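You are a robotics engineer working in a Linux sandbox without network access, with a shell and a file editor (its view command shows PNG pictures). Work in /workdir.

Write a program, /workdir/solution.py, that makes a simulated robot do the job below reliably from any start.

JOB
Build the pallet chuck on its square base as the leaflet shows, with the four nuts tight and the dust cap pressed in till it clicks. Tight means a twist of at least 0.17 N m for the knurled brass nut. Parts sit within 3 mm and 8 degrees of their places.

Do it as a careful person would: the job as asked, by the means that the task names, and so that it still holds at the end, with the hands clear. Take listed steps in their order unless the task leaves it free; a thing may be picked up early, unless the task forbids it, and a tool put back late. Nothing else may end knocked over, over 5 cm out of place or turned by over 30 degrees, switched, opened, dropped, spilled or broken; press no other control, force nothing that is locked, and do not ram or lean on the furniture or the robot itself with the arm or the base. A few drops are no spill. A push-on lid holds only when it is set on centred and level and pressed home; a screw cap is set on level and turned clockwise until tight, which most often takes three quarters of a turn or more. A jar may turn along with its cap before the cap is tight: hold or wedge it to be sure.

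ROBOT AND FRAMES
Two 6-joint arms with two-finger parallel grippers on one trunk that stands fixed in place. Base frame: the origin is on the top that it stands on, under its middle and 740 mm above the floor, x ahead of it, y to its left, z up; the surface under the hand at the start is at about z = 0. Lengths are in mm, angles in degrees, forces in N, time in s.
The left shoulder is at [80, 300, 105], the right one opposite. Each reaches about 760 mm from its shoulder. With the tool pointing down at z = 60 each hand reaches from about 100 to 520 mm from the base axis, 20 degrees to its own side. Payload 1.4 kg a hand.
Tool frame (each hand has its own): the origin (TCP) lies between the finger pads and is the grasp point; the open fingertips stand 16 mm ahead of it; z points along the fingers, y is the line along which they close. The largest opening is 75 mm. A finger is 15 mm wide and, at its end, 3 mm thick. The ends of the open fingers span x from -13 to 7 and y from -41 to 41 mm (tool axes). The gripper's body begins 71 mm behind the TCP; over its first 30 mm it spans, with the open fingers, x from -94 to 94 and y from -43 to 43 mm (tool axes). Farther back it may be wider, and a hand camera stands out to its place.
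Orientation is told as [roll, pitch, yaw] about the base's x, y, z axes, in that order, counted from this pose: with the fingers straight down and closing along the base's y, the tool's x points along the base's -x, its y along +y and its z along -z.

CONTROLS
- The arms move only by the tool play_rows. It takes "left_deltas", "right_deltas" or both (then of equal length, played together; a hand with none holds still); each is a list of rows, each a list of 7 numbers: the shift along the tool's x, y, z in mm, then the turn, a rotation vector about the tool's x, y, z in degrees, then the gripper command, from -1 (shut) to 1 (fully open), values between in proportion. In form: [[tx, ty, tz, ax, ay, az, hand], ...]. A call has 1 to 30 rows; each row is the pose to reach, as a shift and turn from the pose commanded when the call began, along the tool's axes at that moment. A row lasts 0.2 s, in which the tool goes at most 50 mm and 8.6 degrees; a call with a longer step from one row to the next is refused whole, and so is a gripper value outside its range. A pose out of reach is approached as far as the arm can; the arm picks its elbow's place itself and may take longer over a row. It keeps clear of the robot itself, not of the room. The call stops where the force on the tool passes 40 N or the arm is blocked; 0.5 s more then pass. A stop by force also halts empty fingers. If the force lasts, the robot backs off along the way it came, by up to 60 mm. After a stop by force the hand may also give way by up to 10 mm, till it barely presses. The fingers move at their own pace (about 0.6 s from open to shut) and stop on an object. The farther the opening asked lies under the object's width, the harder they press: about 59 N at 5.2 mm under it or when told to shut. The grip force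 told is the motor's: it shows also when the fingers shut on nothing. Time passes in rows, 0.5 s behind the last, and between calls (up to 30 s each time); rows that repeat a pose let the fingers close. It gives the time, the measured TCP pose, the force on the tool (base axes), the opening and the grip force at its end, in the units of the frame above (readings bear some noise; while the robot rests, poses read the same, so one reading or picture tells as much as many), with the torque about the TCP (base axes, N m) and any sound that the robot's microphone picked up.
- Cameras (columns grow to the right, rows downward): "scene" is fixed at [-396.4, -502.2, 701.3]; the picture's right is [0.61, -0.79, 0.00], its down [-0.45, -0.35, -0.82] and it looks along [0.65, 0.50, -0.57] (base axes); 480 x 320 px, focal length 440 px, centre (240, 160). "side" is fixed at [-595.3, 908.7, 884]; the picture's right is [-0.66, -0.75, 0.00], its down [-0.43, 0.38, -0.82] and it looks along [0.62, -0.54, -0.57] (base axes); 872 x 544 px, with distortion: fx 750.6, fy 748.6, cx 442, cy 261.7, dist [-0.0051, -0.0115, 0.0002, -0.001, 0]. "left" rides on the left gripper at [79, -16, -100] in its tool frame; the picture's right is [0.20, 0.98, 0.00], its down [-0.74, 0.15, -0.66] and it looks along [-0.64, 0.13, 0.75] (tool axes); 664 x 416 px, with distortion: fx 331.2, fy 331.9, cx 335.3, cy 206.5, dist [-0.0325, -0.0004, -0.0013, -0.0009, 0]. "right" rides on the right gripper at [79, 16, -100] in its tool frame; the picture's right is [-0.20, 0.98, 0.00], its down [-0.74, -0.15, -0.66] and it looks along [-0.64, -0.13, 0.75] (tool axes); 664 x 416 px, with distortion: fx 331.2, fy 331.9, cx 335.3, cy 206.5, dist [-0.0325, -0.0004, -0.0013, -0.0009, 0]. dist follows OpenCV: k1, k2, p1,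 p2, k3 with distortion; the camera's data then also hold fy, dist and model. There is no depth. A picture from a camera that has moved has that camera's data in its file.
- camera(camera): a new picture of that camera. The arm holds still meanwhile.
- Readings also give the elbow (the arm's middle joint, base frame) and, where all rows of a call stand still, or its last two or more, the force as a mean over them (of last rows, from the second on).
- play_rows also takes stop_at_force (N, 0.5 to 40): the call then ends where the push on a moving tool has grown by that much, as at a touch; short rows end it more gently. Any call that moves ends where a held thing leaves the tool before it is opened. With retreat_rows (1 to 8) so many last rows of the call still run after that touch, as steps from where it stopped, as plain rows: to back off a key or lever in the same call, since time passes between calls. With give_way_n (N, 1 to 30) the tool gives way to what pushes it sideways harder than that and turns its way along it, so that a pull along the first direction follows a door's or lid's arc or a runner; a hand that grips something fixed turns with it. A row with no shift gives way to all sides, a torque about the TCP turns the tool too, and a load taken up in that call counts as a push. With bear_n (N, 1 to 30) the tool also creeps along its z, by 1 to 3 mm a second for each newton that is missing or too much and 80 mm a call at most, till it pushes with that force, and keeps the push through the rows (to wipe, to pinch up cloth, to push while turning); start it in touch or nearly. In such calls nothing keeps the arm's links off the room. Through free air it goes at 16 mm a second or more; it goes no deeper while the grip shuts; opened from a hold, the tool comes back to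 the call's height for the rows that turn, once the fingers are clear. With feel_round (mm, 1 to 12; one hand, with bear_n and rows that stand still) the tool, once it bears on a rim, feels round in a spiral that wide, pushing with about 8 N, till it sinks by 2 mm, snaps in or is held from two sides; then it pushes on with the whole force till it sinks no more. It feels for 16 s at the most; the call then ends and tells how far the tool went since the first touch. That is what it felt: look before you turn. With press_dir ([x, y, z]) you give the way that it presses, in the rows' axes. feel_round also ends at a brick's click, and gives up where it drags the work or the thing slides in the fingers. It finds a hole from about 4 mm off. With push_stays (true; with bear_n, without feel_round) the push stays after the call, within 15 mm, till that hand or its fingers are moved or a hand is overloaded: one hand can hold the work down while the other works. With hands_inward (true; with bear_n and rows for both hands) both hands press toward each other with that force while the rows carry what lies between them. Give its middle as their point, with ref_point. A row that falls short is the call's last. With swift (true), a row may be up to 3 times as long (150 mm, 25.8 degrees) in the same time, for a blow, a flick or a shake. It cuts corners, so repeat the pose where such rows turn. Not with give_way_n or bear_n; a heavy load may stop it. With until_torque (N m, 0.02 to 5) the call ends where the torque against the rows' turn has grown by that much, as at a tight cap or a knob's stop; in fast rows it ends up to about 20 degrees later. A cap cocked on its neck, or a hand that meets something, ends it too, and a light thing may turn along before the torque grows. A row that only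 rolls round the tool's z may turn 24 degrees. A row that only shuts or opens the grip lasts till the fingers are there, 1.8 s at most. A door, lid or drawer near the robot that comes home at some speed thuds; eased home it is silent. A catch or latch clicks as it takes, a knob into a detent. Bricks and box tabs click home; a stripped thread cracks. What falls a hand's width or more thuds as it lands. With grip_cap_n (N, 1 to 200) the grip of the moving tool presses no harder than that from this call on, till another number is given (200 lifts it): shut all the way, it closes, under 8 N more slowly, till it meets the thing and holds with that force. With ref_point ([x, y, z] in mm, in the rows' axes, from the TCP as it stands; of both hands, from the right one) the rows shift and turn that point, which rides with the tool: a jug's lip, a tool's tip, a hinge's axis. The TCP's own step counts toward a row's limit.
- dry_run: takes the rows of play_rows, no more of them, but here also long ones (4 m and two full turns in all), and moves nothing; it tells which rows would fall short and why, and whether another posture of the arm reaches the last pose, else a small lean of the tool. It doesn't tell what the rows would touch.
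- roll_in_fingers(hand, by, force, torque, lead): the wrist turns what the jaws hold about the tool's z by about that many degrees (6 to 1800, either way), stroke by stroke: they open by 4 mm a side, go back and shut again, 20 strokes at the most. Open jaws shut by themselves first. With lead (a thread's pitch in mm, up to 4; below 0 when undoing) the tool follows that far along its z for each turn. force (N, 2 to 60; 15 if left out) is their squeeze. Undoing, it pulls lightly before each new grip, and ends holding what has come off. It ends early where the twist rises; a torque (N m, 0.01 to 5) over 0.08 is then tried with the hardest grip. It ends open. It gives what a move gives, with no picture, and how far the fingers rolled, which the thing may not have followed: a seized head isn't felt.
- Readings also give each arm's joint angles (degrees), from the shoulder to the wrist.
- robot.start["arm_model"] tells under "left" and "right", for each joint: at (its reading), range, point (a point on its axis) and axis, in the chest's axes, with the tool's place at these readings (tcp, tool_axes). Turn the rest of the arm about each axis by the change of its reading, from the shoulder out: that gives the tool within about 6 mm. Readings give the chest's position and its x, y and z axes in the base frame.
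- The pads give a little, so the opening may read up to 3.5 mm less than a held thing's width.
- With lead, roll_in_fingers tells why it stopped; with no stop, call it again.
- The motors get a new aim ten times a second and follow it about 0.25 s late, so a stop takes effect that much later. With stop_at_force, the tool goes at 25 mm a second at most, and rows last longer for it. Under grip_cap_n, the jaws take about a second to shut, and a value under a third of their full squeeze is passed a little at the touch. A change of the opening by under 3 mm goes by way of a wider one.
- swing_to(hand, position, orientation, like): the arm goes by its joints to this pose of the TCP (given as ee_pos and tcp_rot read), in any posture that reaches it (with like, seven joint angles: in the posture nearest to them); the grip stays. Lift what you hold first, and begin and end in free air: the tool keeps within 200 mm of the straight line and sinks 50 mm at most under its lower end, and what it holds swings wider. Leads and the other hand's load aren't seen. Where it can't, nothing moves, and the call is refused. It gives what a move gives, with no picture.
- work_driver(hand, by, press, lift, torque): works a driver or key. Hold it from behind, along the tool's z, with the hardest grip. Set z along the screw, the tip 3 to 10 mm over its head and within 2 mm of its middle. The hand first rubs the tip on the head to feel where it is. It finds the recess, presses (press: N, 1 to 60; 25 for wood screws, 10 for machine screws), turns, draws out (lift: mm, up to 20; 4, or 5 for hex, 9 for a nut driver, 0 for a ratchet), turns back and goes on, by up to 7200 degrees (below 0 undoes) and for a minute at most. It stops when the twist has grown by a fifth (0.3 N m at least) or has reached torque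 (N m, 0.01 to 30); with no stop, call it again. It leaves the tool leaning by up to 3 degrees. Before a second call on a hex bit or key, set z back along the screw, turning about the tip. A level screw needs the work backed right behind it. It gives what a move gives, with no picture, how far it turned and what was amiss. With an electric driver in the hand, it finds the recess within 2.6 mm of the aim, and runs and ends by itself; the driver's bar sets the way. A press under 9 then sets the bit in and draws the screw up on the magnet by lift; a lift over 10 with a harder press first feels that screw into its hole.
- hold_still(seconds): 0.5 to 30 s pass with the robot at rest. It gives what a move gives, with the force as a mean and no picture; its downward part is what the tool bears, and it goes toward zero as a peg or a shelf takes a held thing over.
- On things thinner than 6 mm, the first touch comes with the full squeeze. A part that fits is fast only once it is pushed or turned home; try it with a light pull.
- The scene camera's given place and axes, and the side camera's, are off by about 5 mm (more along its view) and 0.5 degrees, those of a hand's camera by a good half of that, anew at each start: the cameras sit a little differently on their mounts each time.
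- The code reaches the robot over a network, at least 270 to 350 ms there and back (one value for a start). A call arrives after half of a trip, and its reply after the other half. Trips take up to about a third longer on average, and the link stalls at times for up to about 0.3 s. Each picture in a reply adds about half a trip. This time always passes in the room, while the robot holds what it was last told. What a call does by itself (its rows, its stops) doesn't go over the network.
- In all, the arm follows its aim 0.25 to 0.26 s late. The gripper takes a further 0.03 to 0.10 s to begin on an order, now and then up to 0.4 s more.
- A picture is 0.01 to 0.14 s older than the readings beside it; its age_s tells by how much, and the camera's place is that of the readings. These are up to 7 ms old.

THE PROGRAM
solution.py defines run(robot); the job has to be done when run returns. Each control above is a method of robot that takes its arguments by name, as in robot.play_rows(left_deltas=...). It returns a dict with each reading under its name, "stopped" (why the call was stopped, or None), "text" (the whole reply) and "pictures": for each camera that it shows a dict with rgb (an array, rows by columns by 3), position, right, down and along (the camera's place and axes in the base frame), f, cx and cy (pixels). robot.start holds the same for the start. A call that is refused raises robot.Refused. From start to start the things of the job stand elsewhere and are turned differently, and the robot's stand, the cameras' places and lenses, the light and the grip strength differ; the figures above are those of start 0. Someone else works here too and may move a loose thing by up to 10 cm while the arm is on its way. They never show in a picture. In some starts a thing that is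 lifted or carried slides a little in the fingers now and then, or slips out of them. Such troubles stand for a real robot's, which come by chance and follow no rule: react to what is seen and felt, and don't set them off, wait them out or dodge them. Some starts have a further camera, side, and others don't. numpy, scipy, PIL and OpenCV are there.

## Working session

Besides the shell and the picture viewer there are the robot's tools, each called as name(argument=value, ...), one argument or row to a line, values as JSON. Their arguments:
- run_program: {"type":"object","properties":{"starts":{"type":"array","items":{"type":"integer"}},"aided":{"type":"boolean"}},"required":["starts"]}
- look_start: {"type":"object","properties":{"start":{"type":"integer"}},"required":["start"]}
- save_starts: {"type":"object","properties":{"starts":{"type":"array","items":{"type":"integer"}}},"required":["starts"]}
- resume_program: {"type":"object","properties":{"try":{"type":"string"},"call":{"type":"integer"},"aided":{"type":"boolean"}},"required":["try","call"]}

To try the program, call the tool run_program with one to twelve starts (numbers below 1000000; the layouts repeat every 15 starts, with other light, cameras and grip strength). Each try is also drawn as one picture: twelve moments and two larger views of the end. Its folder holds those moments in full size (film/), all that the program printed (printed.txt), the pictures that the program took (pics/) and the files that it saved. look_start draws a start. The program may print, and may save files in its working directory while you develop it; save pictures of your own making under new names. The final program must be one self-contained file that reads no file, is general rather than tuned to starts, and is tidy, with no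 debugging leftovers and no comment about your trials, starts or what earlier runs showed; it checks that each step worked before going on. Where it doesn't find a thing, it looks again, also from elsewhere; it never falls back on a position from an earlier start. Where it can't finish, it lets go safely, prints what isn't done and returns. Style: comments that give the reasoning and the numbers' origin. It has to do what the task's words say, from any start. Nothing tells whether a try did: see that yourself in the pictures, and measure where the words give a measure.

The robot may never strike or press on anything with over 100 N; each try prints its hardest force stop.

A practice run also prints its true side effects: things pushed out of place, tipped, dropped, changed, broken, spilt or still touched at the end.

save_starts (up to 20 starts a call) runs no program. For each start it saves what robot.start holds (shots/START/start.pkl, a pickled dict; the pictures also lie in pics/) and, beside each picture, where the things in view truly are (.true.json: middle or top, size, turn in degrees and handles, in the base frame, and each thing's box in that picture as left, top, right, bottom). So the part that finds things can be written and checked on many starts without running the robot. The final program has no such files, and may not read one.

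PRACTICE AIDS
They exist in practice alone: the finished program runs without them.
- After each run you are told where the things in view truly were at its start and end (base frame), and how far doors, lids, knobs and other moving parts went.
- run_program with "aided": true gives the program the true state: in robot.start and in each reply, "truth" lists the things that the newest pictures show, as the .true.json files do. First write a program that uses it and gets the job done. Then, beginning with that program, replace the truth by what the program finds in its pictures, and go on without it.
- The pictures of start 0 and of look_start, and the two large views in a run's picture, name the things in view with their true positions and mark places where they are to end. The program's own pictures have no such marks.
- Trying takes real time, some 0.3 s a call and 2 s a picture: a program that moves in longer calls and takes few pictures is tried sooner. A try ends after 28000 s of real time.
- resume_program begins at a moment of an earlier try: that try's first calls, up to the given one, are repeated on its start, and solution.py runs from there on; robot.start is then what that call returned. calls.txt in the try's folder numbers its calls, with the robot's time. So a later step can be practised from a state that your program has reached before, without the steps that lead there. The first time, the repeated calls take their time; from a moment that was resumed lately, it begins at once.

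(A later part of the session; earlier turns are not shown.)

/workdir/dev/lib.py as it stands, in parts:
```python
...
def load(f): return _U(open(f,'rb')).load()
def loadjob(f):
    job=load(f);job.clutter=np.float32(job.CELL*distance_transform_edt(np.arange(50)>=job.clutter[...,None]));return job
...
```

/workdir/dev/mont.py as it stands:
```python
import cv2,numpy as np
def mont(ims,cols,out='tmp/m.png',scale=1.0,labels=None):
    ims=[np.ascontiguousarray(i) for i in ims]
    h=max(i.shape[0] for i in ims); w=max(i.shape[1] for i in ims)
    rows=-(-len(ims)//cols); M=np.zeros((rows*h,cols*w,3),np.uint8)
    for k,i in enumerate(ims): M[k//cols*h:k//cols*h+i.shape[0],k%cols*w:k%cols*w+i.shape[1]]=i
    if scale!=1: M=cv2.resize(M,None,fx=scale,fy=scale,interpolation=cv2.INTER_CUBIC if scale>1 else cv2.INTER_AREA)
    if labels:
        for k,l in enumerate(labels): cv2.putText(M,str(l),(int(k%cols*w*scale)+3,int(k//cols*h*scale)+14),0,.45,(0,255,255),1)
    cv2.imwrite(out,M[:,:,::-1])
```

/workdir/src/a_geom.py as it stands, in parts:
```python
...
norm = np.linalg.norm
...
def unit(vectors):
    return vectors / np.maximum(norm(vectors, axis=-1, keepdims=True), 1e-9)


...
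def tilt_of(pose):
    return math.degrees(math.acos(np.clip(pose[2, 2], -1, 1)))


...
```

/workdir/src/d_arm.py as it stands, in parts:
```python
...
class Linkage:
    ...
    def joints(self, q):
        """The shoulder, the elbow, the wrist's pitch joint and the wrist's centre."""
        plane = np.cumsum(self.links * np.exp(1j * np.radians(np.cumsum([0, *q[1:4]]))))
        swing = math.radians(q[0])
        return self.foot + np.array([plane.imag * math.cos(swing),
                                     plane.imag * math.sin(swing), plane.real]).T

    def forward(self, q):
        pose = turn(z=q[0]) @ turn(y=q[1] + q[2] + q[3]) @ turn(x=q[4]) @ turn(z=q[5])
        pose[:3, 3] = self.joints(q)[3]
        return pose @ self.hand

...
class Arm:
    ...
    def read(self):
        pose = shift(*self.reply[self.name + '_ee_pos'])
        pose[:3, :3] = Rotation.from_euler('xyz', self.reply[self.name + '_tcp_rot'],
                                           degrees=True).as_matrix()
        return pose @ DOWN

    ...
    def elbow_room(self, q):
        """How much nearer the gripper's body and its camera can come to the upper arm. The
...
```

View /workdir/tmp/m.png

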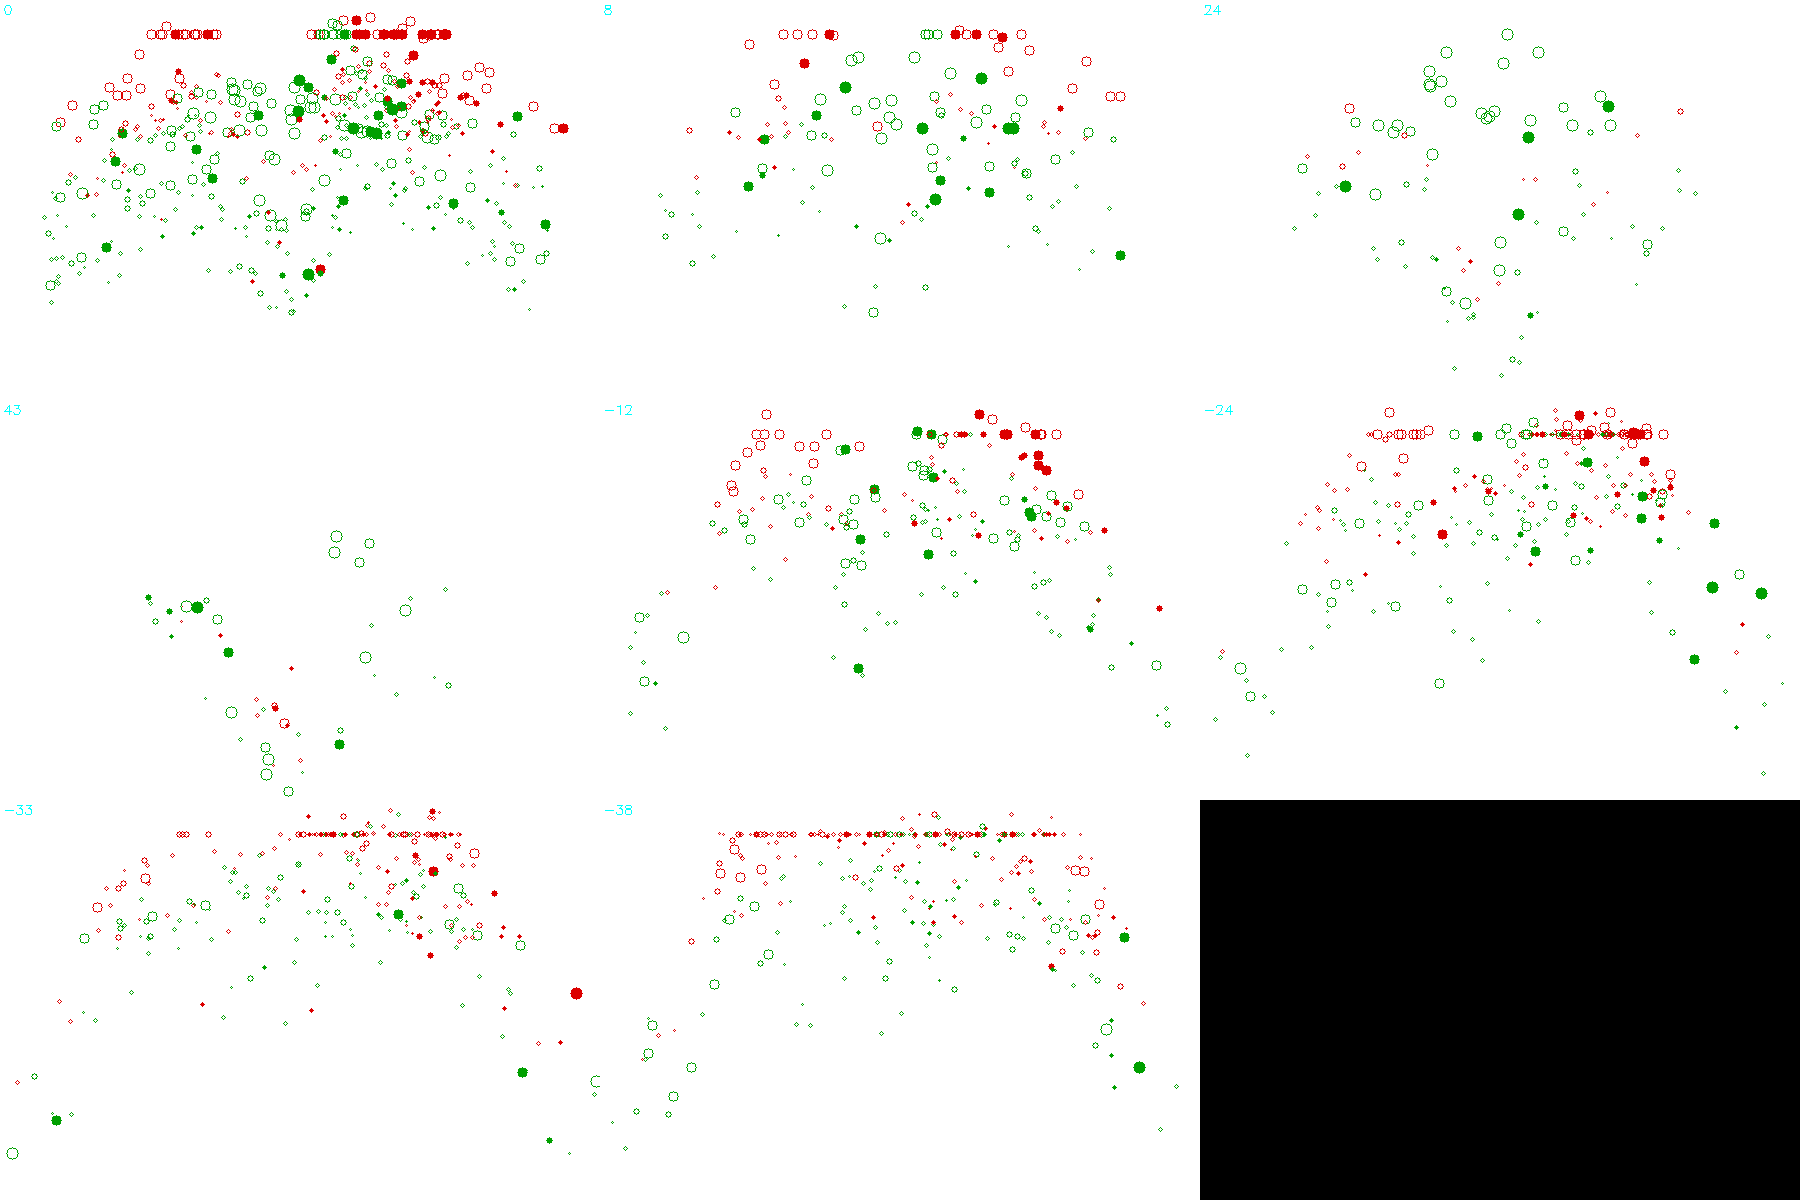

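```bash
cd /workdir && export OMP_NUM_THREADS=1 OPENBLAS_NUM_THREADS=1 && cat > tmp/q2.py <<'EOF'
exec(open('dev/lib.py').read())
from scipy.optimize import minimize
Q,ok,P,side,room=pickle.load(open('tmp/dry.pkl','rb'))
job=loadjob(sorted(glob.glob('runs/017_start41/state_*.pkl'))[0]);L=job.arms[0].linkage
print([a.mount[:3,3] for a in job.arms])
T=np.array([L.forward(q) for q in Q]);J=np.array([L.joints(q) for q in Q])
foot=np.tile(L.foot,(len(Q),1))
segs=[(foot,foot+[0,0,70]),(J[:,0],J[:,0]+.001*(J[:,1]-J[:,0])),(J[:,0],J[:,1]),(J[:,1],J[:,2])]
def dist(p,s):
    pp=np.tile(p,(len(Q),1))*np.c_[np.ones(len(Q)),side,np.ones(len(Q))]
    w=np.einsum('nij,nj->ni',T[:,:3,:3],pp)+T[:,:3,3];a,b=segs[s];d=b-a
    t=np.clip(((w-a)*d).sum(1)/(d*d).sum(1),0,1);return norm(w-a-t[:,None]*d,axis=1)
def model(x,ss):
    return np.array([dist(x[4*i:4*i+3],s)-x[4*i+3] for i,s in enumerate(ss)])
def loss(x,ss,tau):
    m=model(x,ss);r=-tau*np.log(np.exp(-m/tau).sum(0))
    return np.logaddexp(0,-np.where(ok,1,-1)*r/tau).mean()
rng=np.random.default_rng(0)
x=np.array([-44,0,-90,130,79,-16,-100,65.]);ss=[2,2]
cands=[([0,0,10,55],0),([79,-16,-100,70],1),([79,-16,-100,70],0),([79,-16,-100,50],3),([-44,40,-80,80],1),([-44,-40,-80,80],1),([-44,40,-80,80],2),([-44,-40,-80,80],2),([0,0,-60,70],0),([0,0,-60,70],1)]
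for k in range(6):
    best=None
    for c,s in cands if k else [([],None)]:
        s2=ss+[s] if c else ss
        r=minimize(loss,np.r_[x,c],(s2,3),method='L-BFGS-B',options=dict(maxiter=60))
        if best is None or r.fun<best[0]: best=r.fun,r.x,s2
    r=minimize(loss,best[1],(best[2],2),method='BFGS',options=dict(maxiter=150));x,ss=r.x,best[2]
    m=model(x,ss);rm=m.min(0)
    print(k,round(r.fun,3),'err',((rm>0)!=ok).sum(),'worst refused',np.sort(rm[~ok])[-5:],'worst ok',np.sort(rm[ok])[:3])
    for i,s in enumerate(ss): print('   ',s,x[4*i:4*i+4].round(),(m[i]<0).sum())
EOF
timeout 500 python tmp/q2.py
```

```text
[array([ 75.61, -15.05, -99.45]), array([ 77.11,  13.46, -95.44])]
0 0.998 err 406 worst refused [35.99 36.2  38.29 38.34 39.21] worst ok [-41.04 -29.56 -23.11]
    2 [-32.   1. -83. 126.] 596
    2 [  79.  -12. -156.   81.] 390
1 0.98 err 396 worst refused [35.55 35.79 35.97 37.66 39.39] worst ok [-39.61 -28.49 -22.78]
    2 [-32.   3. -77. 123.] 576
    2 [  80.  -13. -155.   80.] 386
    2 [ -18.  -59. -114.   80.] 62
2 0.98 err 396 worst refused [35.74 35.83 36.03 37.84 39.4 ] worst ok [-40.02 -28.93 -24.33]
    2 [-32.   2. -78. 124.] 584
    2 [  80.  -13. -155.   80.] 388
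    2 [ -12.  -65. -140.   79.] 38
    0 [ 1.  1. 11. 57.] 0
3 0.866 err 366 worst refused [32.89 35.19 35.7  37.7  42.5 ] worst ok [-35.07 -33.66 -32.72]
    2 [-24.  31. -87.  97.] 228
    2 [  87.  -17. -151.   72.] 315
    2 [-25. -49. -96.  86.] 96
    0 [ -3.  44. -10.  83.] 357
    2 [ -1. -30. -49.  77.] 142
4 0.85 err 348 worst refused [33.38 35.42 35.55 37.47 42.31] worst ok [-33.94 -32.91 -32.04]
    2 [-12.  46. -94.  84.] 199
    2 [  88.  -17. -152.   71.] 309
    2 [-26. -45. -96.  89.] 104
    0 [-5. 42. -6. 82.] 345
    2 [  5. -34. -45.  70.] 136
    1 [-82.  21. -55.  87.] 5
5 0.842 err 346 worst refused [35.27 35.46 35.67 37.52 42.38] worst ok [-33.94 -32.93 -32.06]
    2 [-12.  46. -94.  84.] 200
    2 [  88.  -17. -152.   71.] 308
    2 [ -24.  -55. -117.   81.] 40
    0 [-4. 42. -5. 82.] 345
    2 [  1. -37.  -6.  57.] 79
    1 [-82.  20. -56.  88.] 5
    1 [-22. -36. -75.  90.] 141
```

```bash
cd /workdir && export OMP_NUM_THREADS=1 OPENBLAS_NUM_THREADS=1 && cat > tmp/q3.py <<'EOF'
exec(open('dev/lib.py').read())
import re
job=loadjob(sorted(glob.glob('runs/017_start41/state_*.pkl'))[0]);A={a.name:a for a in job.arms}
n=0
for f in sorted(glob.glob('runs/018_start*/dry.pkl')):
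    D=[d for d in pickle.load(open(f,'rb')) if 'row 2' not in d[2]]
    for h in A:
        E=[d for d in D if d[0]==h];room=np.array([A[h].elbow_room(d[1]) for d in E]);ok=np.array(['every' in d[2] for d in E])
        print(f[5:16],h,[ok[(room>=lo)&(room<lo+10)].mean().round(2) for lo in range(-25,45,10)])
    for d in D:
        r=A[d[0]].elbow_room(d[1])
        if r>18 and 'every' not in d[2]: print('  ',d[0][0],round(r),np.round(d[4]),d[1].round(),re.findall(r'short by (.*?) degrees',d[2]),re.findall(r'\[.*\]',d[2]))
EOF
python tmp/q3.py
```

```text
018_start36 left [0.19, 0.56, 0.65, 0.79, 0.9, 0.94, 0.94]
018_start36 right [0.23, 0.46, 0.64, 0.85, 0.91, 0.95, 0.96]
   r 22 [-74. 121.  48. -31. -38.] [-91.  18.  32. -13.   8. -11.] ['14.0 mm and 3.0'] ['[6.0, 23.0, 18.0]']
   l 21 [ 90. 140.  28. -57. -12.] [ 70.  -8.  48. -31.   7. -36.] ['5.0 mm and 0.0'] []
   l 21 [-94. 121.  28.  17. -38.] [-85.  22.  32. -16.  -5.   6.] ['74.0 mm and 18.0'] []
   l 35 [-100.  138.   70.   65.  -33.] [-68.   5.  37. -14. -17.  28.] ['13.0 mm and 3.0'] ['[21.0, -14.0, -16.0]']
   l 29 [ 93. 121.  48.  45. -24.] [115.   1.  41. -20.  -9.  21.] ['14.0 mm and 2.0'] []
   l 27 [-109.  119.   48.   43.  -24.] [-88.   1.  41. -20.  -9.  20.] ['31.0 mm and 5.0'] []
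   r 36 [ 62. 147.  28.  67. -24.] [ 90.   3.  44. -28. -15.  36.] ['4.0 mm and 1.0'] ['[-14.0, 1.0, -4.0]']
   r 35 [-68. 123.  18. -53. -33.] [-96.  13.  42. -25.  13. -21.] ['30.0 mm and 5.0'] ['[26.0, -16.0, 0.0]']
018_start41 left [0.15, 0.45, 0.57, 0.81, 0.8, 0.88, 0.92]
018_start41 right [0.21, 0.41, 0.7, 0.83, 0.88, 0.86, 1.0]
   l 22 [ 53. 112.  28.  39. -33.] [ 74.  13.  40. -21.  -9.  15.] ['19.0 mm and 4.0'] []
   r 18 [-76. 146.  48. -56.   0.] [-88. -20.  48. -29.  -0. -44.] ['5.0 mm and 0.0'] []
   r 29 [ 86. 123.  18. -50. -24.] [ 62.   4.  46. -28.  10. -24.] ['4.0 mm and 1.0'] ['[-14.0, 3.0, 4.0]']
   l 19 [ 84. 100.  38.  51. -38.] [114.  12.  42. -18. -12.  16.] ['42.0 mm and 10.0'] []
   r 21 [-100.  112.   38.  -43.  -33.] [-123.   10.   40.  -19.   10.  -16.] ['5.0 mm and 1.0'] ['[10.0, 8.0, 8.0]']
   l 38 [-86. 165.  48.   6. -33.] [-84.  23.  21. -11.  -2.   3.] ['39.0 mm and 11.0'] ['[-12.0, 7.0, 6.0]']
   l 32 [-106.  143.   70.   76.  -38.] [-67.   7.  38. -14. -22.  31.] ['15.0 mm and 4.0'] ['[21.0, -12.0, -18.0]']
   l 20 [ 73. 136.  70.  81. -38.] [116.   4.  42. -15. -23.  32.] ['20.0 mm and 5.0'] ['[-21.0, 10.0, -18.0]']
   r 27 [ 95. 128.  70. -39. -12.] [ 80. -11.  41. -19.   5. -24.] ['7.0 mm and 1.0'] ['[-8.0, -12.0, 3.0]']
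   l 27 [ 55. 119.  38.  60. -33.] [ 87.   8.  43. -21. -15.  24.] ['35.0 mm and 6.0'] []
   l 30 [-84. 170.  18. -69.   0.] [-97. -13.  51. -38.  -0. -57.] ['43.0 mm and 0.0'] []
   l 19 [ 92. 120.  48.  72. -38.] [132.   9.  43. -18. -19.  26.] ['35.0 mm and 10.0'] []
   r 22 [-78. 218.  28.  21.  43.] [-92. -40.  71. -68.  23.  28.] ['19.0 mm and 5.0'] ['[13.0, 8.0, 0.0]']
   l 44 [-96. 195. 100.  10.   0.] [-94.  -7.  27. -20.  -0.   9.] ['66.0 mm and 1.0'] ['[-1.0, 15.0, 0.0]']
   r 22 [ 81. 223.  28.   6.  43.] [ 76. -44.  73. -72.   7.   8.] ['16.0 mm and 5.0'] ['[-15.0, 1.0, 0.0]']
   r 31 [-69. 240.  38.  -0.  43.] [-69. -39.  69. -73.  -0.  -0.] ['8.0 mm and 3.0'] ['[-4.0, 10.0, -10.0]']
018_start42 left [0.19, 0.41, 0.65, 0.78, 0.81, 0.92, 0.88]
018_start42 right [0.2, 0.36, 0.71, 0.83, 0.87, 0.96, 0.94]
   l 32 [-108.  114.   18.   55.  -38.] [-76.  17.  42. -23. -14.  19.] ['49.0 mm and 10.0'] ['[24.0, 18.0, 0.0]']
   l 20 [-100.  109.   48.   56.  -33.] [-69.   6.  42. -18. -13.  21.] ['43.0 mm and 8.0'] []
   r 20 [101. 118.  70. -37. -24.] [ 83.  -1.  37. -14.   7. -17.] ['11.0 mm and 2.0'] ['[-6.0, -12.0, 6.0]']
   l 41 [-104.  127.   18.   56.  -33.] [-75.  13.  42. -25. -14.  23.] ['29.0 mm and 5.0'] ['[4.0, 27.0, 12.0]']
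   l 40 [-68. 162.  28. -49. -33.] [-90.  19.  31. -20.  14. -23.] ['145.0 mm and 35.0'] []
   l 32 [-98. 128.  70.  60. -33.] [-67.   5.  37. -13. -15.  25.] ['15.0 mm and 3.0'] ['[20.0, -15.0, -16.0]']
   r 44 [-64. 243.  18.  13.  43.] [-72. -33.  71. -80.  14.  16.] ['23.0 mm and 7.0'] ['[-12.0, -9.0, 0.0]']
   l 24 [-99. 118.  28.  27. -38.] [-84.  20.  34. -17.  -7.  10.] ['73.0 mm and 17.0'] []
   l 25 [-96. 142.  28.  15. -24.] [-89.  11.  35. -22.  -3.   8.] ['87.0 mm and 15.0'] ['[-15.0, -3.0, 0.0]']
   l 24 [ 99. 113.  48.  41. -38.] [122.  15.  36. -14. -11.  14.] ['10.0 mm and 2.0'] ['[-9.0, 8.0, -9.0]']
   r 35 [ 85. 201.  38.  24.   0.] [ 90.  -3.  38. -35.  -0.  19.] ['101.0 mm and 0.0'] ['[7.0, 13.0, 0.0]']
```

```bash
cd /workdir && export OMP_NUM_THREADS=1 OPENBLAS_NUM_THREADS=1 && cat > tmp/q2.py <<'EOF'
exec(open('dev/lib.py').read())
from scipy.optimize import minimize
Q,ok,P,side,room=pickle.load(open('tmp/dry.pkl','rb'))
job=loadjob(sorted(glob.glob('runs/017_start41/state_*.pkl'))[0]);L=job.arms[0].linkage
T=np.array([L.forward(q) for q in Q]);J=np.array([L.joints(q) for q in Q])-L.foot;T[:,:3,3]-=L.foot
# drop those near the pole
far=norm(T[:,:2,3]+np.c_[60+0*side,300*side],axis=1)>170
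Q,ok,P,side,T,J=[a[far] for a in (Q,ok,P,side,T,J)];print(len(Q))
segs=[None,(J[:,0],J[:,0]+.001*(J[:,1]-J[:,0])),(J[:,0],J[:,1]),(J[:,1],J[:,2])]
M=np.c_[np.ones(len(Q)),side,np.ones(len(Q))]
def dist(p,s,box,sym):
    out=[]
    for m in ([[1,1,1],[1,-1,1]] if sym else [M]):
        pp=np.tile(p,(len(Q),1))*m
        w=np.einsum('nij,nj->ni',T[:,:3,:3],pp)+T[:,:3,3]
        if s==0: out.append(norm(np.c_[np.maximum(w[:,0]-box[0],0),np.maximum(abs(w[:,1])-box[1],0),w[:,2]-box[2]],axis=1));continue
        a,b=segs[s];d=b-a
        t=np.clip(((w-a)*d).sum(1)/(d*d).sum(1),0,1);out.append(norm(w-a-t[:,None]*d,axis=1))
    return np.min(out,0)
def model(x,ss):
    return np.array([dist(x[3+4*i:6+4*i],s,x[:3],sym)-x[4*i+6] for i,(s,sym) in enumerate(ss)])
def loss(x,ss,tau):
    m=model(x,ss);r=-1*np.log(np.exp(-np.clip(m,-200,200)/1).sum(0))
    return np.logaddexp(0,-np.where(ok,1,-1)*r/tau).mean()
x=np.array([0,60,35,-44,0,-90,120,79,-16,-100,60.,-20,0,-20,90,79,-16,-100,70]);ss=[(2,0),(2,0),(0,1),(0,0)]
cands=[([0,20,10,55],(0,1)),([79,-16,-100,70],(1,0)),([79,-16,-100,50],(3,0)),([-44,40,-80,80],(1,1)),([-44,40,-80,80],(2,1)),([0,20,-20,70],(1,1)),([0,20,-20,70],(2,1)),([-44,0,-80,100],(0,1))]
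for k in range(4):
    best=None
    for c,s in cands if k else [([],None)]:
        s2=ss+[s] if c else ss
        r=minimize(loss,np.r_[x,c],(s2,4),method='L-BFGS-B',options=dict(maxiter=50))
        if best is None or r.fun<best[0]: best=r.fun,r.x,s2
    r=minimize(loss,best[1],(best[2],2),method='BFGS',options=dict(maxiter=150));x,ss=r.x,best[2]
    m=model(x,ss);rm=m.min(0)
    print(k,round(r.fun,3),'err',((rm>0)!=ok).sum(),'worst refused',np.sort(rm[~ok])[-5:],'worst ok',np.sort(rm[ok])[:3],x[:3])
    for i,s in enumerate(ss): print('   ',s,x[3+4*i:4*i+7].round(),(m[i]<0).sum(),((m[i]<0)&((m<0).sum(0)==1)).sum())
EOF
timeout 550 python tmp/q2.py
```

```text
1842
0 0.339 err 184 worst refused [21.94 25.01 26.44 26.58 29.44] worst ok [-31.68 -23.99 -20.26] [20.87 89.48 41.55]
    (2, 0) [-39.  -1. -70. 119.] 393 245
    (2, 0) [  79.  -20. -134.   67.] 192 94
    (0, 1) [-7. 35. -1. 37.] 478 288
    (0, 0) [  60.  -14. -140.   38.] 3 3
1 0.263 err 149 worst refused [19.53 21.67 22.59 25.61 25.78] worst ok [-31.53 -23.96 -20.64] [21.55 88.91 44.32]
    (2, 0) [-40.  -1. -89. 120.] 264 91
    (2, 0) [  82.  -19. -138.   65.] 181 85
    (0, 1) [-6. 35. -3. 37.] 480 318
    (0, 0) [  61.  -14. -142.   37.] 3 3
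    (2, 1) [-1. 40.  2. 55.] 182 86
2 0.224 err 124 worst refused [ 8.69  9.87 12.08 22.78 26.11] worst ok [-71.3  -53.2  -25.63] [15.09 80.54 46.21]
    (2, 0) [-40.  -2. -82. 118.] 237 69
    (2, 0) [  82.  -19. -137.   65.] 178 85
    (0, 1) [ 4. 35.  2. 37.] 448 191
    (0, 0) [  66.  -15. -150.   37.] 3 1
    (2, 1) [-1. 41.  1. 54.] 182 78
    (0, 1) [-34. -22. -83.  85.] 229 42
3 0.217 err 119 worst refused [ 8.81 10.08 11.57 22.83 25.98] worst ok [-54.77 -54.01 -26.56] [14.12 79.77 49.33]
    (2, 0) [-40.  -2. -82. 117.] 234 66
    (2, 0) [  82.  -19. -137.   65.] 175 84
    (0, 1) [ 8. 36.  0. 36.] 444 169
    (0, 0) [  70.  -16. -155.   36.] 3 1
    (2, 1) [ 0. 41.  1. 53.] 185 78
    (0, 1) [-25. -32. -53.  59.] 255 37
    (0, 1) [-66. -22. -86.  73.] 61 5
```

```bash
cd /workdir && grep -n "TROUBLE\|PLAN\|body" runs/017_start41/log.txt | tail -32 | cut -c1-260; echo; grep -n "TROUBLE\|PLAN\|body" runs/017_start36/log.txt | tail -30 | cut -c1-260
```

```text
307:497   !! play_rows ["right hand out of reach, approached as far as the arm can: row 1 (row 1: the arm would meet the robot's body; short by 9.0 mm and 0.0 degrees)", "right joints allow a turn about the tool's z of: [0.0, -20.0]"]
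308:497 TROUBLE the right arm stopped: out of reach [-92.3 -14.2 47. -28.6 2.3 -26.4]
309:498   !! play_rows ["right hand out of reach, approached as far as the arm can: row 1 (row 1: the arm would meet the robot's body; short by 8.0 mm and 0.0 degrees)", "right joints allow a turn about the tool's z of: [0.0, -20.0]"]
310:498 TROUBLE the right arm stopped: out of reach [-92.3 -14.2 47. -28.6 2.3 -26.4]
311:499   !! play_rows ["right hand out of reach, approached as far as the arm can: row 1 (row 1: the arm would meet the robot's body; short by 7.0 mm and 0.0 degrees)", "right joints allow a turn about the tool's z of: [0.0, -20.0]"]
312:499 TROUBLE the right arm stopped: out of reach [-92.2 -14.2 46.8 -28.2 2.3 -26.4]
313:500   !! play_rows ["right hand out of reach, approached as far as the arm can: row 1 (row 1: the arm would meet the robot's body; short by 8.0 mm and 0.0 degrees)", "right joints allow a turn about the tool's z of: [0.0, -20.0]"]
314:500 TROUBLE the right arm stopped: out of reach [-92.2 -14.2 46.8 -28.2 2.3 -26.4]
315:501   !! play_rows ["right hand out of reach, approached as far as the arm can: row 1 (row 1: the arm would meet the robot's body; short by 9.0 mm and 0.0 degrees)", "right joints allow a turn about the tool's z of: [0.0, -20.0]"]
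316:501 TROUBLE the right arm stopped: out of reach [-92.2 -14.2 46.8 -28.2 2.3 -26.4]
317:502   !! play_rows ["right hand out of reach, approached as far as the arm can: row 1 (row 1: the arm would meet the robot's body; short by 8.0 mm and 0.0 degrees)", "right joints allow a turn about the tool's z of: [0.0, -20.0]"]
318:502 TROUBLE the right arm stopped: out of reach [-92.2 -14.2 46.8 -28.2 2.3 -26.4]
319:503   !! play_rows ["right hand out of reach, approached as far as the arm can: row 1 (row 1: the arm would meet the robot's body; short by 8.0 mm and 0.0 degrees)", "right joints allow a turn about the tool's z of: [0.0, -20.0]"]
320:503 TROUBLE the right arm stopped: out of reach [-92.2 -14.2 46.8 -28.2 2.3 -26.4]
322:505   !! play_rows ["right hand out of reach, approached as far as the arm can: row 2 (row 2: the arm would meet the robot's body; short by 23.0 mm and 0.0 degrees)", "right joints allow a turn about the tool's z of: [0.0, -20.0]"]
323:505 TROUBLE the right arm stopped: out of reach [-92.2 -14.2 46.8 -28.2 2.3 -26.4]
324:506   !! play_rows ["right hand out of reach, approached as far as the arm can: row 1 (row 1: the arm would meet the robot's body; short by 8.0 mm and 0.0 degrees)", "right joints allow a turn about the tool's z of: [0.0, -20.0]"]
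325:506 TROUBLE the right arm stopped: out of reach [-92.2 -14.2 46.8 -28.2 2.3 -26.4]
326:507   !! play_rows ["right hand out of reach, approached as far as the arm can: row 1 (row 1: the arm would meet the robot's body; short by 8.0 mm and 0.0 degrees)", "right joints allow a turn about the tool's z of: [0.0, -20.0]"]
327:507 TROUBLE the right arm stopped: out of reach [-92.2 -14.2 46.8 -28.2 2.3 -26.4]
328:508   !! play_rows ["right hand out of reach, approached as far as the arm can: row 1 (row 1: the arm would meet the robot's body; short by 8.0 mm and 0.0 degrees)", "right joints allow a turn about the tool's z of: [0.0, -20.0]"]
329:508 TROUBLE the right arm stopped: out of reach [-92.2 -14.2 46.8 -28.2 2.3 -26.4]
330:509   !! play_rows ["right hand out of reach, approached as far as the arm can: row 1 (row 1: the arm would meet the robot's body; short by 8.0 mm and 0.0 degrees)", "right joints allow a turn about the tool's z of: [0.0, -20.0]"]
331:509 TROUBLE the right arm stopped: out of reach [-92.3 -14.2 46.8 -28.2 2.3 -26.3]
332:510   !! play_rows ["right hand out of reach, approached as far as the arm can: row 1 (row 1: the arm would meet the robot's body; short by 8.0 mm and 0.0 degrees)", "right joints allow a turn about the tool's z of: [0.0, -20.0]"]
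333:510 TROUBLE the right arm stopped: out of reach [-92.3 -14.2 46.8 -28.2 2.3 -26.3]
334:511   !! play_rows ["right hand out of reach, approached as far as the arm can: row 1 (row 1: the arm would meet the robot's body; short by 8.0 mm and 0.0 degrees)", "right joints allow a turn about the tool's z of: [0.0, -20.0]"]
335:511 TROUBLE the right arm stopped: out of reach [-92.3 -14.2 46.8 -28.2 2.3 -26.3]
336:512   !! play_rows ["right hand out of reach, approached as far as the arm can: row 1 (row 1: the arm would meet the robot's body; short by 8.0 mm and 0.0 degrees)", "right joints allow a turn about the tool's z of: [0.0, -20.0]"]
337:512 TROUBLE the right arm stopped: out of reach [-92.3 -14.2 46.8 -28.2 2.3 -26.3]
338:513   !! play_rows ["right hand out of reach, approached as far as the arm can: row 1 (row 1: the arm would meet the robot's body; short by 8.0 mm and 0.0 degrees)", "right joints allow a turn about the tool's z of: [0.0, -20.0]"]
339:513 TROUBLE the right arm stopped: out of reach [-92.3 -14.2 46.8 -28.2 2.3 -26.3]

262:441 PLAN nut 0.59 0.59 True left [137.7 42.1] 0.00 22
277:461 PLAN nut 1.32 1.32 True right [ 103.1 -136.6] 0.00 22
292:486 PLAN nut 2.98 2.98 True right [ 272.4 -209.7] 16.00 22
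307:508 PLAN nut 21.09 21.09 True right [ 136.5 -308.9] 33.00 22
308:509   !! play_rows ["right hand out of reach, approached as far as the arm can: row 18 (row 18: the arm would meet the robot's body; short by 4.0 mm and 1.0 degrees)", "right joints allow a turn about the tool's z of: [0.0, -20.0]"]
309:509 TROUBLE the right arm stopped: out of reach [-28.9 -6. 38.3 -4.1 7.2 -12.8]
310:509 PLAN nut 28.05 28.05 True right [ 136.5 -308.9] 33.00 22
311:512   !! play_rows ["right hand out of reach, approached as far as the arm can: row 1 (row 1: the arm would meet the robot's body; short by 8.0 mm and 4.0 degrees)", "right joints allow a turn about the tool's z of: [0.0, -20.0]"]
312:512 TROUBLE the right arm stopped: out of reach [-28.9 -6.1 38.4 -4.1 7.2 -12.8]
313:512 PLAN nut 35.01 35.01 True right [ 136.5 -308.9] 33.00 22
314:515   !! play_rows ["right hand out of reach, approached as far as the arm can: row 1 (row 1: the arm would meet the robot's body; short by 8.0 mm and 4.0 degrees)", "right joints allow a turn about the tool's z of: [0.0, -20.0]"]
315:515 TROUBLE the right arm stopped: out of reach [-28.9 -6.1 38.4 -4.1 7.2 -12.8]
316:515 PLAN nut 41.97 41.97 True right [ 136.5 -308.9] 33.00 22
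317:518   !! play_rows ["right hand out of reach, approached as far as the arm can: row 1 (row 1: the arm would meet the robot's body; short by 8.0 mm and 4.0 degrees)", "right joints allow a turn about the tool's z of: [0.0, -20.0]"]
318:518 TROUBLE the right arm stopped: out of reach [-28.9 -6.1 38.4 -4.1 7.2 -12.8]
319:518 PLAN nut 48.62 48.62 True right [ 136.5 -308.9] 33.00 22
320:521   !! play_rows ["right hand out of reach, approached as far as the arm can: row 1 (row 1: the arm would meet the robot's body; short by 5.0 mm and 6.0 degrees)", "right joints allow a turn about the tool's z of: [0.0, -20.0]"]
321:521 TROUBLE the right arm stopped: out of reach [-28.9 -6.1 38.4 -4.1 7.2 -12.8]
322:521 PLAN nut 54.58 54.58 True right [ 136.5 -308.9] 33.00 22
323:524   !! play_rows ["right hand out of reach, approached as far as the arm can: row 1 (row 1: the arm would meet the robot's body; short by 8.0 mm and 4.0 degrees)", "right joints allow a turn about the tool's z of: [0.0, -20.0]"]
324:524 TROUBLE the right arm stopped: out of reach [-28.9 -6.1 38.4 -4.1 7.2 -12.8]
325:524 PLAN nut 58.03 58.03 True right [ 136.5 -308.9] 33.00 22
328:531   !! play_rows ["right hand out of reach, approached as far as the arm can: row 1 (row 1: the arm would meet the robot's body; short by 7.0 mm and 0.0 degrees)", "right joints allow a turn about the tool's z of: [100.0, 0.0]"]
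329:531 TROUBLE the right arm stopped: out of reach [-10.5 8.5 43.8 -16.5 -0.2 -4.9]
330:532 PLAN nut 56.73 56.73 True right [ 138. -309.9] 33.00 22
331:535   !! play_rows ["right hand out of reach, approached as far as the arm can: row 5 (row 5: the arm would meet the robot's body; short by 6.0 mm and 6.0 degrees)", "right joints allow a turn about the tool's z of: [0.0, -20.0]"]
332:535 TROUBLE the right arm stopped: out of reach [-29.4 -27.3 38.2 -4.3 7.2 -9.6]
333:535 PLAN nut 62.24 62.24 True right [ 138. -309.9] 33.00 22
334:538   !! play_rows ["right hand out of reach, approached as far as the arm can: row 6 (row 6: the arm would meet the robot's body; short by 5.0 mm and 4.0 degrees)", "right joints allow a turn about the tool's z of: [50.0, 0.0]"]
335:538 TROUBLE the right arm stopped: out of reach [-8.1 -2.5 40.2 -9.2 -0.9 -1.9]
```

```bash
cd /workdir && sed -n 296,308p runs/017_start41/log.txt | cut -c1-260; sed -n 325,331p runs/017_start36/log.txt | cut -c1-260; export OMP_NUM_THREADS=1; cat > tmp/q4.py <<'EOF'
exec(open('dev/lib.py').read())
job=loadjob(sorted(glob.glob('runs/017_start41/state_*.pkl'))[0]);a=job.arms[1]
for q in ([-92.3,-14.2,47,-28.6,2.3,-26.4],[-10.5,8.5,43.8,-16.5,-0.2,-4.9],[-28.9,-6.1,38.4,-4.1,7.2,-12.8],[-8.1,-2.5,40.2,-9.2,-0.9,-1.9]):
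    T=a.linkage.forward(np.array(q));print(T[:3,3]-a.linkage.foot,180-tilt_of(T),a.elbow_room(np.array(q)))
import json
for s in range(15):
    out=set()
    for f in glob.glob(f'shots/{s}/pics/*.true.json'):
        j=json.load(open(f));j=j if isinstance(j,list) else j.get('things',j)
        for t in j:
            c=np.array(t.get('centre',t.get('top',[0,0,0])));
            if c[0]<200 and abs(abs(c[1])-300)<190: out.add((t['name'][-8:],round(c[0]-60),round(abs(c[1])-300)))
    print(s,sorted(out,key=lambda o:o[1])[:6])
EOF
python tmp/q4.py; grep -h SURVEY runs/017_start*/log.txt | python -c "
import sys,re
for l in sys.stdin:
    L=eval(l[l.index('[(\'bas'):]);print([(n,x-60,abs(y)-300) for n,x,y,_ in L if x<180 and abs(abs(y)-300)<190])"
```

```text
486 down 79.90 [ 1. -0.3] lag[1. 0. 1.1] F[ 1. -1. 1.] w20.7
487 down 75.97 [0.1 0.7] lag[0.5 0.7 1.1] F[ 0. -0. 2.] w20.7
491 base 0.74 0.81 [-0.2 0.3 0.3 -0. 0. 0.1]
491 done 0.69 0.90 [ 0.1 0.1 0.1 0.4 -0.1 0. ]
491 CHECKPOINT real 1386 sim 818 cpu 102 MB 196
491 PLAN nut 4.49 4.49 True right [ 106. -408.4] 12.00 22
493 pick 0.65 1.00 [ 0.1 -0.7 0.4 -0. 0. 0. ]
495   !! play_rows ["right hand out of reach, approached as far as the arm can: row 1 (row 1: the arm would meet the robot's body; short by 3.0 mm and 1.0 degrees)", "right joints allow a turn about the tool's z of: [0.0, -20.0]"]
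495 TROUBLE the right arm stopped: out of reach [-92.5 -13.3 48.3 -31.2 2.4 -26.3]
496   !! play_rows ["right hand out of reach, approached as far as the arm can: row 2 (row 2: the arm would meet the robot's body; short by 4.0 mm and 0.0 degrees)", "right joints allow a turn about the tool's z of: [0.0, -20.0]"]
496 TROUBLE the right arm stopped: out of reach [-92.3 -14.2 47. -28.6 2.3 -26.4]
497   !! play_rows ["right hand out of reach, approached as far as the arm can: row 1 (row 1: the arm would meet the robot's body; short by 9.0 mm and 0.0 degrees)", "right joints allow a turn about the tool's z of: [0.0, -20.0]"]
497 TROUBLE the right arm stopped: out of reach [-92.3 -14.2 47. -28.6 2.3 -26.4]
524 PLAN nut 58.03 58.03 True right [ 136.5 -308.9] 33.00 22
528 pick 0.78 1.00 [ 1.4 -0.8 0. -0. -0. -0. ]
530 pick 0.84 1.00 [ 0.1 -0.3 0.1 -0. -0. 0. ]
531   !! play_rows ["right hand out of reach, approached as far as the arm can: row 1 (row 1: the arm would meet the robot's body; short by 7.0 mm and 0.0 degrees)", "right joints allow a turn about the tool's z of: [100.0, 0.0]"]
531 TROUBLE the right arm stopped: out of reach [-10.5 8.5 43.8 -16.5 -0.2 -4.9]
532 PLAN nut 56.73 56.73 True right [ 138. -309.9] 33.00 22
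535   !! play_rows ["right hand out of reach, approached as far as the arm can: row 5 (row 5: the arm would meet the robot's body; short by 6.0 mm and 6.0 degrees)", "right joints allow a turn about the tool's z of: [0.0, -20.0]"]
[  20.65 -137.76   42.94] 4.787538031304138 24.19795742211265
[ 79.42 -11.56  39.83] 35.80048398841214 -21.670118443140176
[ 85.54 -12.44  98.19] 29.031373180343707 0.7841756723579891
[ 84.69 -13.29  76.36] 28.51301572084614 -22.572476592683806
0 [('e spring', 17, -153), ('e spring', 57, -189), ('ey block', 121, -92), ('red seal', 121, 136)]
1 [('ey block', 94, -136), ('ey block', 107, -8), ('e spring', 131, 2)]
2 [('all cage', 119, -44)]
3 []
4 [('e spring', 129, -147)]
5 [('e spring', 78, -76), ('all cage', 102, 124), ('e spring', 129, 33)]
6 [('ey block', 71, -71), ('ey block', 100, -124), ('red seal', 139, 134)]
7 [('l piston', 101, -102)]
8 [('e spring', 39, -145), ('ey block', 55, -122), ('rass nut', 123, -153), ('e spring', 124, -15)]
9 [('ey block', 111, 164)]
10 [('e spring', 113, 56), ('k barrel', 119, -152), ('ey block', 136, -44)]
11 [('ey block', 86, -25), ('ey block', 99, 77), ('k barrel', 116, -120)]
12 [('rass nut', 37, -163), ('e spring', 62, 72)]
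13 [('e spring', 115, -161)]
14 [('ey block', 73, 45), ('e spring', 109, -174), ('e spring', 122, -182)]
[('nut', 85, -160), ('bal', 103, 124), ('spr', 80, -75)]
[('nut', 77, 9), ('nut', 43, -163), ('key', 100, -123), ('key', 71, -71)]
[('pis', 101, -101)]
[('spr', 39, -145), ('nut', 105, -105), ('key', 54, -122)]
[('key', 110, 164)]
[('bar', 119, -152), ('spr', 113, 57)]
[('bar', 116, -120), ('nut', 46, 108), ('key', 100, 78), ('key', 86, -25)]
[('dus', 50, -135), ('nut', 37, -164), ('spr', 62, 72)]
[('spr', 116, -160)]
[('spr', 109, -176), ('dus', 22, -149), ('key', 74, 47)]
```

```bash
cd /workdir && export OMP_NUM_THREADS=1 OPENBLAS_NUM_THREADS=1 && cat > tmp/q2.py <<'EOF'
exec(open('dev/lib.py').read())
from scipy.optimize import minimize
import re
job=loadjob(sorted(glob.glob('runs/017_start41/state_*.pkl'))[0]);L=job.arms[0].linkage
D=[d+(i,) for i,f in enumerate(sorted(glob.glob('runs/018_start*/dry.pkl'))) for d in pickle.load(open(f,'rb')) if 'row 2' not in d[2]]
Q=np.array([d[1] for d in D]);ok=np.array(['every' in d[2] for d in D]);P=np.array([d[4] for d in D]);side=np.array([1 if d[0]=='left' else -1 for d in D]);st=np.array([d[-1] for d in D])
short=np.array([float((re.findall(r'short by ([\d.]+)',d[2])or[0])[0]) for d in D])
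T=np.array([L.forward(q) for q in Q]);J=np.array([L.joints(q) for q in Q])-L.foot;T[:,:3,3]-=L.foot
far=(norm(T[:,:2,3]+np.c_[60+0*side,300*side],axis=1)>170)
Q,ok,P,side,T,J,st,short=[a[far] for a in (Q,ok,P,side,T,J,st,short)];print(len(Q))
M=np.c_[np.ones(len(Q)),side,np.ones(len(Q))]
def W(p,m=M): return np.einsum('nij,nj->ni',T[:,:3,:3],np.tile(p,(len(Q),1))*m)+T[:,:3,3]
U=unit(J[:,1]-J[:,0])
def up(w,t0):
    w=w-J[:,0];t=np.maximum((w*U).sum(1),t0);return norm(w-t[:,None]*U,axis=1)
def box(w,b): return norm(np.c_[np.maximum(w[:,0]-b[0],0),np.maximum(abs(w[:,1])-b[1],0),np.maximum(w[:,2]-b[2],0)],axis=1)
def sym(f,p,*a): return np.minimum(f(W(p,[1,1,1]),*a),f(W(p,[1,-1,1]),*a))
def model(x):
    b=x[:3];t0=x[3];p=x[4:].reshape(-1,4)
    return np.array([up(W(p[0,:3]),t0),up(W(p[1,:3]),t0),sym(up,p[2,:3],t0),sym(box,p[3,:3],b),sym(box,p[4,:3],b),box(W(p[5,:3]),b),up(W(p[6,:3]),t0),sym(up,p[7,:3],t0)])-p[:,3:]
def loss(x,tau):
    m=model(x);r=-np.log(np.exp(-np.clip(m,-200,200)).sum(0));z=np.where(ok,1,-1)*r/tau
    return -np.log(.01+.99/(1+np.exp(-np.clip(z,-50,50)))).mean()+1e-6*((x-x0)**2).sum()
x=x0=np.array([15,80,46,0,-40,0,-82,118,82,-19,-137,65,0,41,1,53,8,36,0,36,-25,32,-53,59,70,-16,-140,40,79,-16,-100,55,-44,40,-70,75.])
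for tau in (5,3,2,1.2):
    r=minimize(loss,x,(tau,),method='BFGS',options=dict(maxiter=200));x=r.x
    m=model(x);rm=m.min(0);print(tau,round(r.fun,3),'err',((rm>0)!=ok).sum())
print(x[:4]);print(np.c_[x[4:].reshape(-1,4).round(),(m<0).sum(1),((m<0)&((m<0).sum(0)==1)).sum(1)])
for s in range(3):
    for h in (1,-1):
        k=(st==s)&(side==h);print(s,h,(k&ok&(rm<0)).sum(),(k&~ok&(rm>0)).sum())
for i in np.argsort(-abs(rm)*((rm>0)!=ok))[:25]: print(ok[i],st[i],side[i],rm[i].round(),m[:,i].argmin(),P[i].round(),short[i])
EOF
timeout 550 python tmp/q2.py
```

```text
1842
5 0.203 err 143
3 0.179 err 129
2 0.176 err 124
1.2 0.185 err 117
[ 9.1  77.06 60.09 -4.16]
[[ -39.   -2.  -81.  116.  244.   68.]
 [  82.  -18. -145.   67.  176.   73.]
 [  -0.   41.    7.   51.  181.   81.]
 [   4.   37.   -3.   39.  470.  217.]
 [ -42.   25.  -81.   80.  202.   31.]
 [  62.  -16. -150.   28.    3.    0.]
 [  75.  -15. -103.   50.   13.    0.]
 [ -44.   37.  -71.   72.    0.    0.]]
0 1 15 9
0 -1 3 9
1 1 13 11
1 -1 10 8
2 1 12 10
2 -1 12 5
True 2 -1 -72.0 4 [-105.   77.   18.  -53.  -38.] 0.0
True 0 1 -67.0 4 [109.  89.  18.  59. -24.] 0.0
True 1 -1 -33.0 3 [-109.   92.   18.    1.  -33.] 0.0
True 0 1 -31.0 3 [100. 112.  38.  28.   0.] 0.0
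True 0 -1 -27.0 3 [-103.  111.   70.  -48.  -38.] 0.0
False 2 1 27.0 3 [-68. 162.  28. -49. -33.] 145.0
True 1 -1 -27.0 3 [-98. 109.  18. -33. -33.] 0.0
True 0 1 -23.0 3 [105. 106.  48.   6. -24.] 0.0
False 0 1 21.0 3 [-78. 127. 100. -29. -24.] 124.0
True 2 1 -20.0 1 [-15. 227.  28.  -1.  43.] 0.0
True 0 1 -18.0 1 [ 18. 215.  28. -18.  43.] 0.0
True 2 1 -17.0 3 [103. 140.  48.  59.   8.] 0.0
True 1 1 -14.0 3 [ 97. 128.  18.  36. -12.] 0.0
True 2 -1 -13.0 3 [-110.  137.   48.  -20.    0.] 0.0
True 1 -1 -12.0 3 [-106.  119.   70.   -7.  -12.] 0.0
True 1 1 -12.0 3 [-63.  77.  18.  23. -38.] 0.0
False 0 1 10.0 3 [-94. 121.  28.  17. -38.] 74.0
False 0 -1 9.0 4 [-70. 162.  28. -47.  24.] 4.0
False 0 1 9.0 3 [-95. 122.  70.   7. -12.] 124.0
True 2 -1 -8.0 4 [-99. 151.  48. -75. -24.] 0.0
False 2 1 8.0 3 [-80. 119.  38. -13. -38.] 74.0
True 1 1 -8.0 3 [ 98. 122.  28.  19. -24.] 0.0
True 0 1 -7.0 0 [-14.  77.  28.  35. -12.] 0.0
True 1 1 -7.0 0 [ 19. 130.  28. -94.   0.] 0.0
True 0 1 -7.0 3 [-54.  79.  18.  73. -33.] 0.0
```

```bash
cd /workdir && export OMP_NUM_THREADS=1 OPENBLAS_NUM_THREADS=1 && python - <<'EOF'
s=open('tmp/q2.py').read()
i=s.index('def box');j=s.index('def loss')
s=s[:i]+'''def box(w,b): return norm(np.maximum(abs(w)-b,0),axis=1)
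def model(x):
    b=x[:3];p=x[3:].reshape(-1,5)
    pts=[(W(p[0,:3]*[1,0,1]),p[0]),(W(p[1,:3]),p[1]),(W(p[2,:3],[1,1,1]),p[2]),(W(p[2,:3],[1,-1,1]),p[2])]
    return np.array([up(w,0)-r[3] for w,r in pts]+[box(w,b)-r[4] for w,r in pts])
'''+s[j:]
s=s.replace(s[s.index('x=x0='):s.index('for tau')],'x=x0=np.array([9,77,60,-39,0,-81,116,98,82,-18,-145,67,30,2,39,2,51,39.])\n')
s=s.replace(s[s.index('print(x[:4])'):s.index('for s in range(3)')],'print(x[:3],x[3:].reshape(-1,5).round(),(m<0).sum(1))\n').replace('[:25]','[:14]')
open('tmp/q5.py','w').write(s)
EOF
timeout 550 python tmp/q5.py
```

```text
1842
5 0.19 err 130
3 0.163 err 129
2 0.161 err 129
1.2 0.175 err 124
[ 9.77 79.59 52.84] [[ -40.    0.  -84.  118.  102.]
 [  82.  -18. -145.   68.   32.]
 [  -2.   37.    3.   56.   39.]] [240 179  92  88 284   5 241 260]
0 1 16 8
0 -1 7 14
1 1 13 9
1 -1 8 11
2 1 12 12
2 -1 8 6
False 2 1 25.0 7 [-68. 162.  28. -49. -33.] 145.0
False 0 1 20.0 7 [-78. 127. 100. -29. -24.] 124.0
True 2 1 -17.0 1 [-15. 227.  28.  -1.  43.] 0.0
True 0 1 -15.0 1 [ 18. 215.  28. -18.  43.] 0.0
True 1 1 -13.0 7 [-63.  77.  18.  23. -38.] 0.0
True 1 -1 -11.0 6 [-109.   92.   18.    1.  -33.] 0.0
False 0 1 11.0 6 [-95. 122.  70.   7. -12.] 124.0
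True 2 1 -9.0 4 [-75.  96.  28.  22. -12.] 0.0
False 0 1 8.0 6 [-94. 121.  28.  17. -38.] 74.0
False 0 -1 8.0 0 [ 56. 117.  48. -74. -12.] 4.0
True 2 1 -8.0 4 [ 99. 173.  38.  36.  43.] 0.0
False 2 -1 7.0 0 [-54. 108.  70.  54.   0.] 4.0
True 0 1 -7.0 0 [-14.  77.  28.  35. -12.] 0.0
False 2 1 7.0 6 [-97. 129.  18.  21. -12.] 60.0
```

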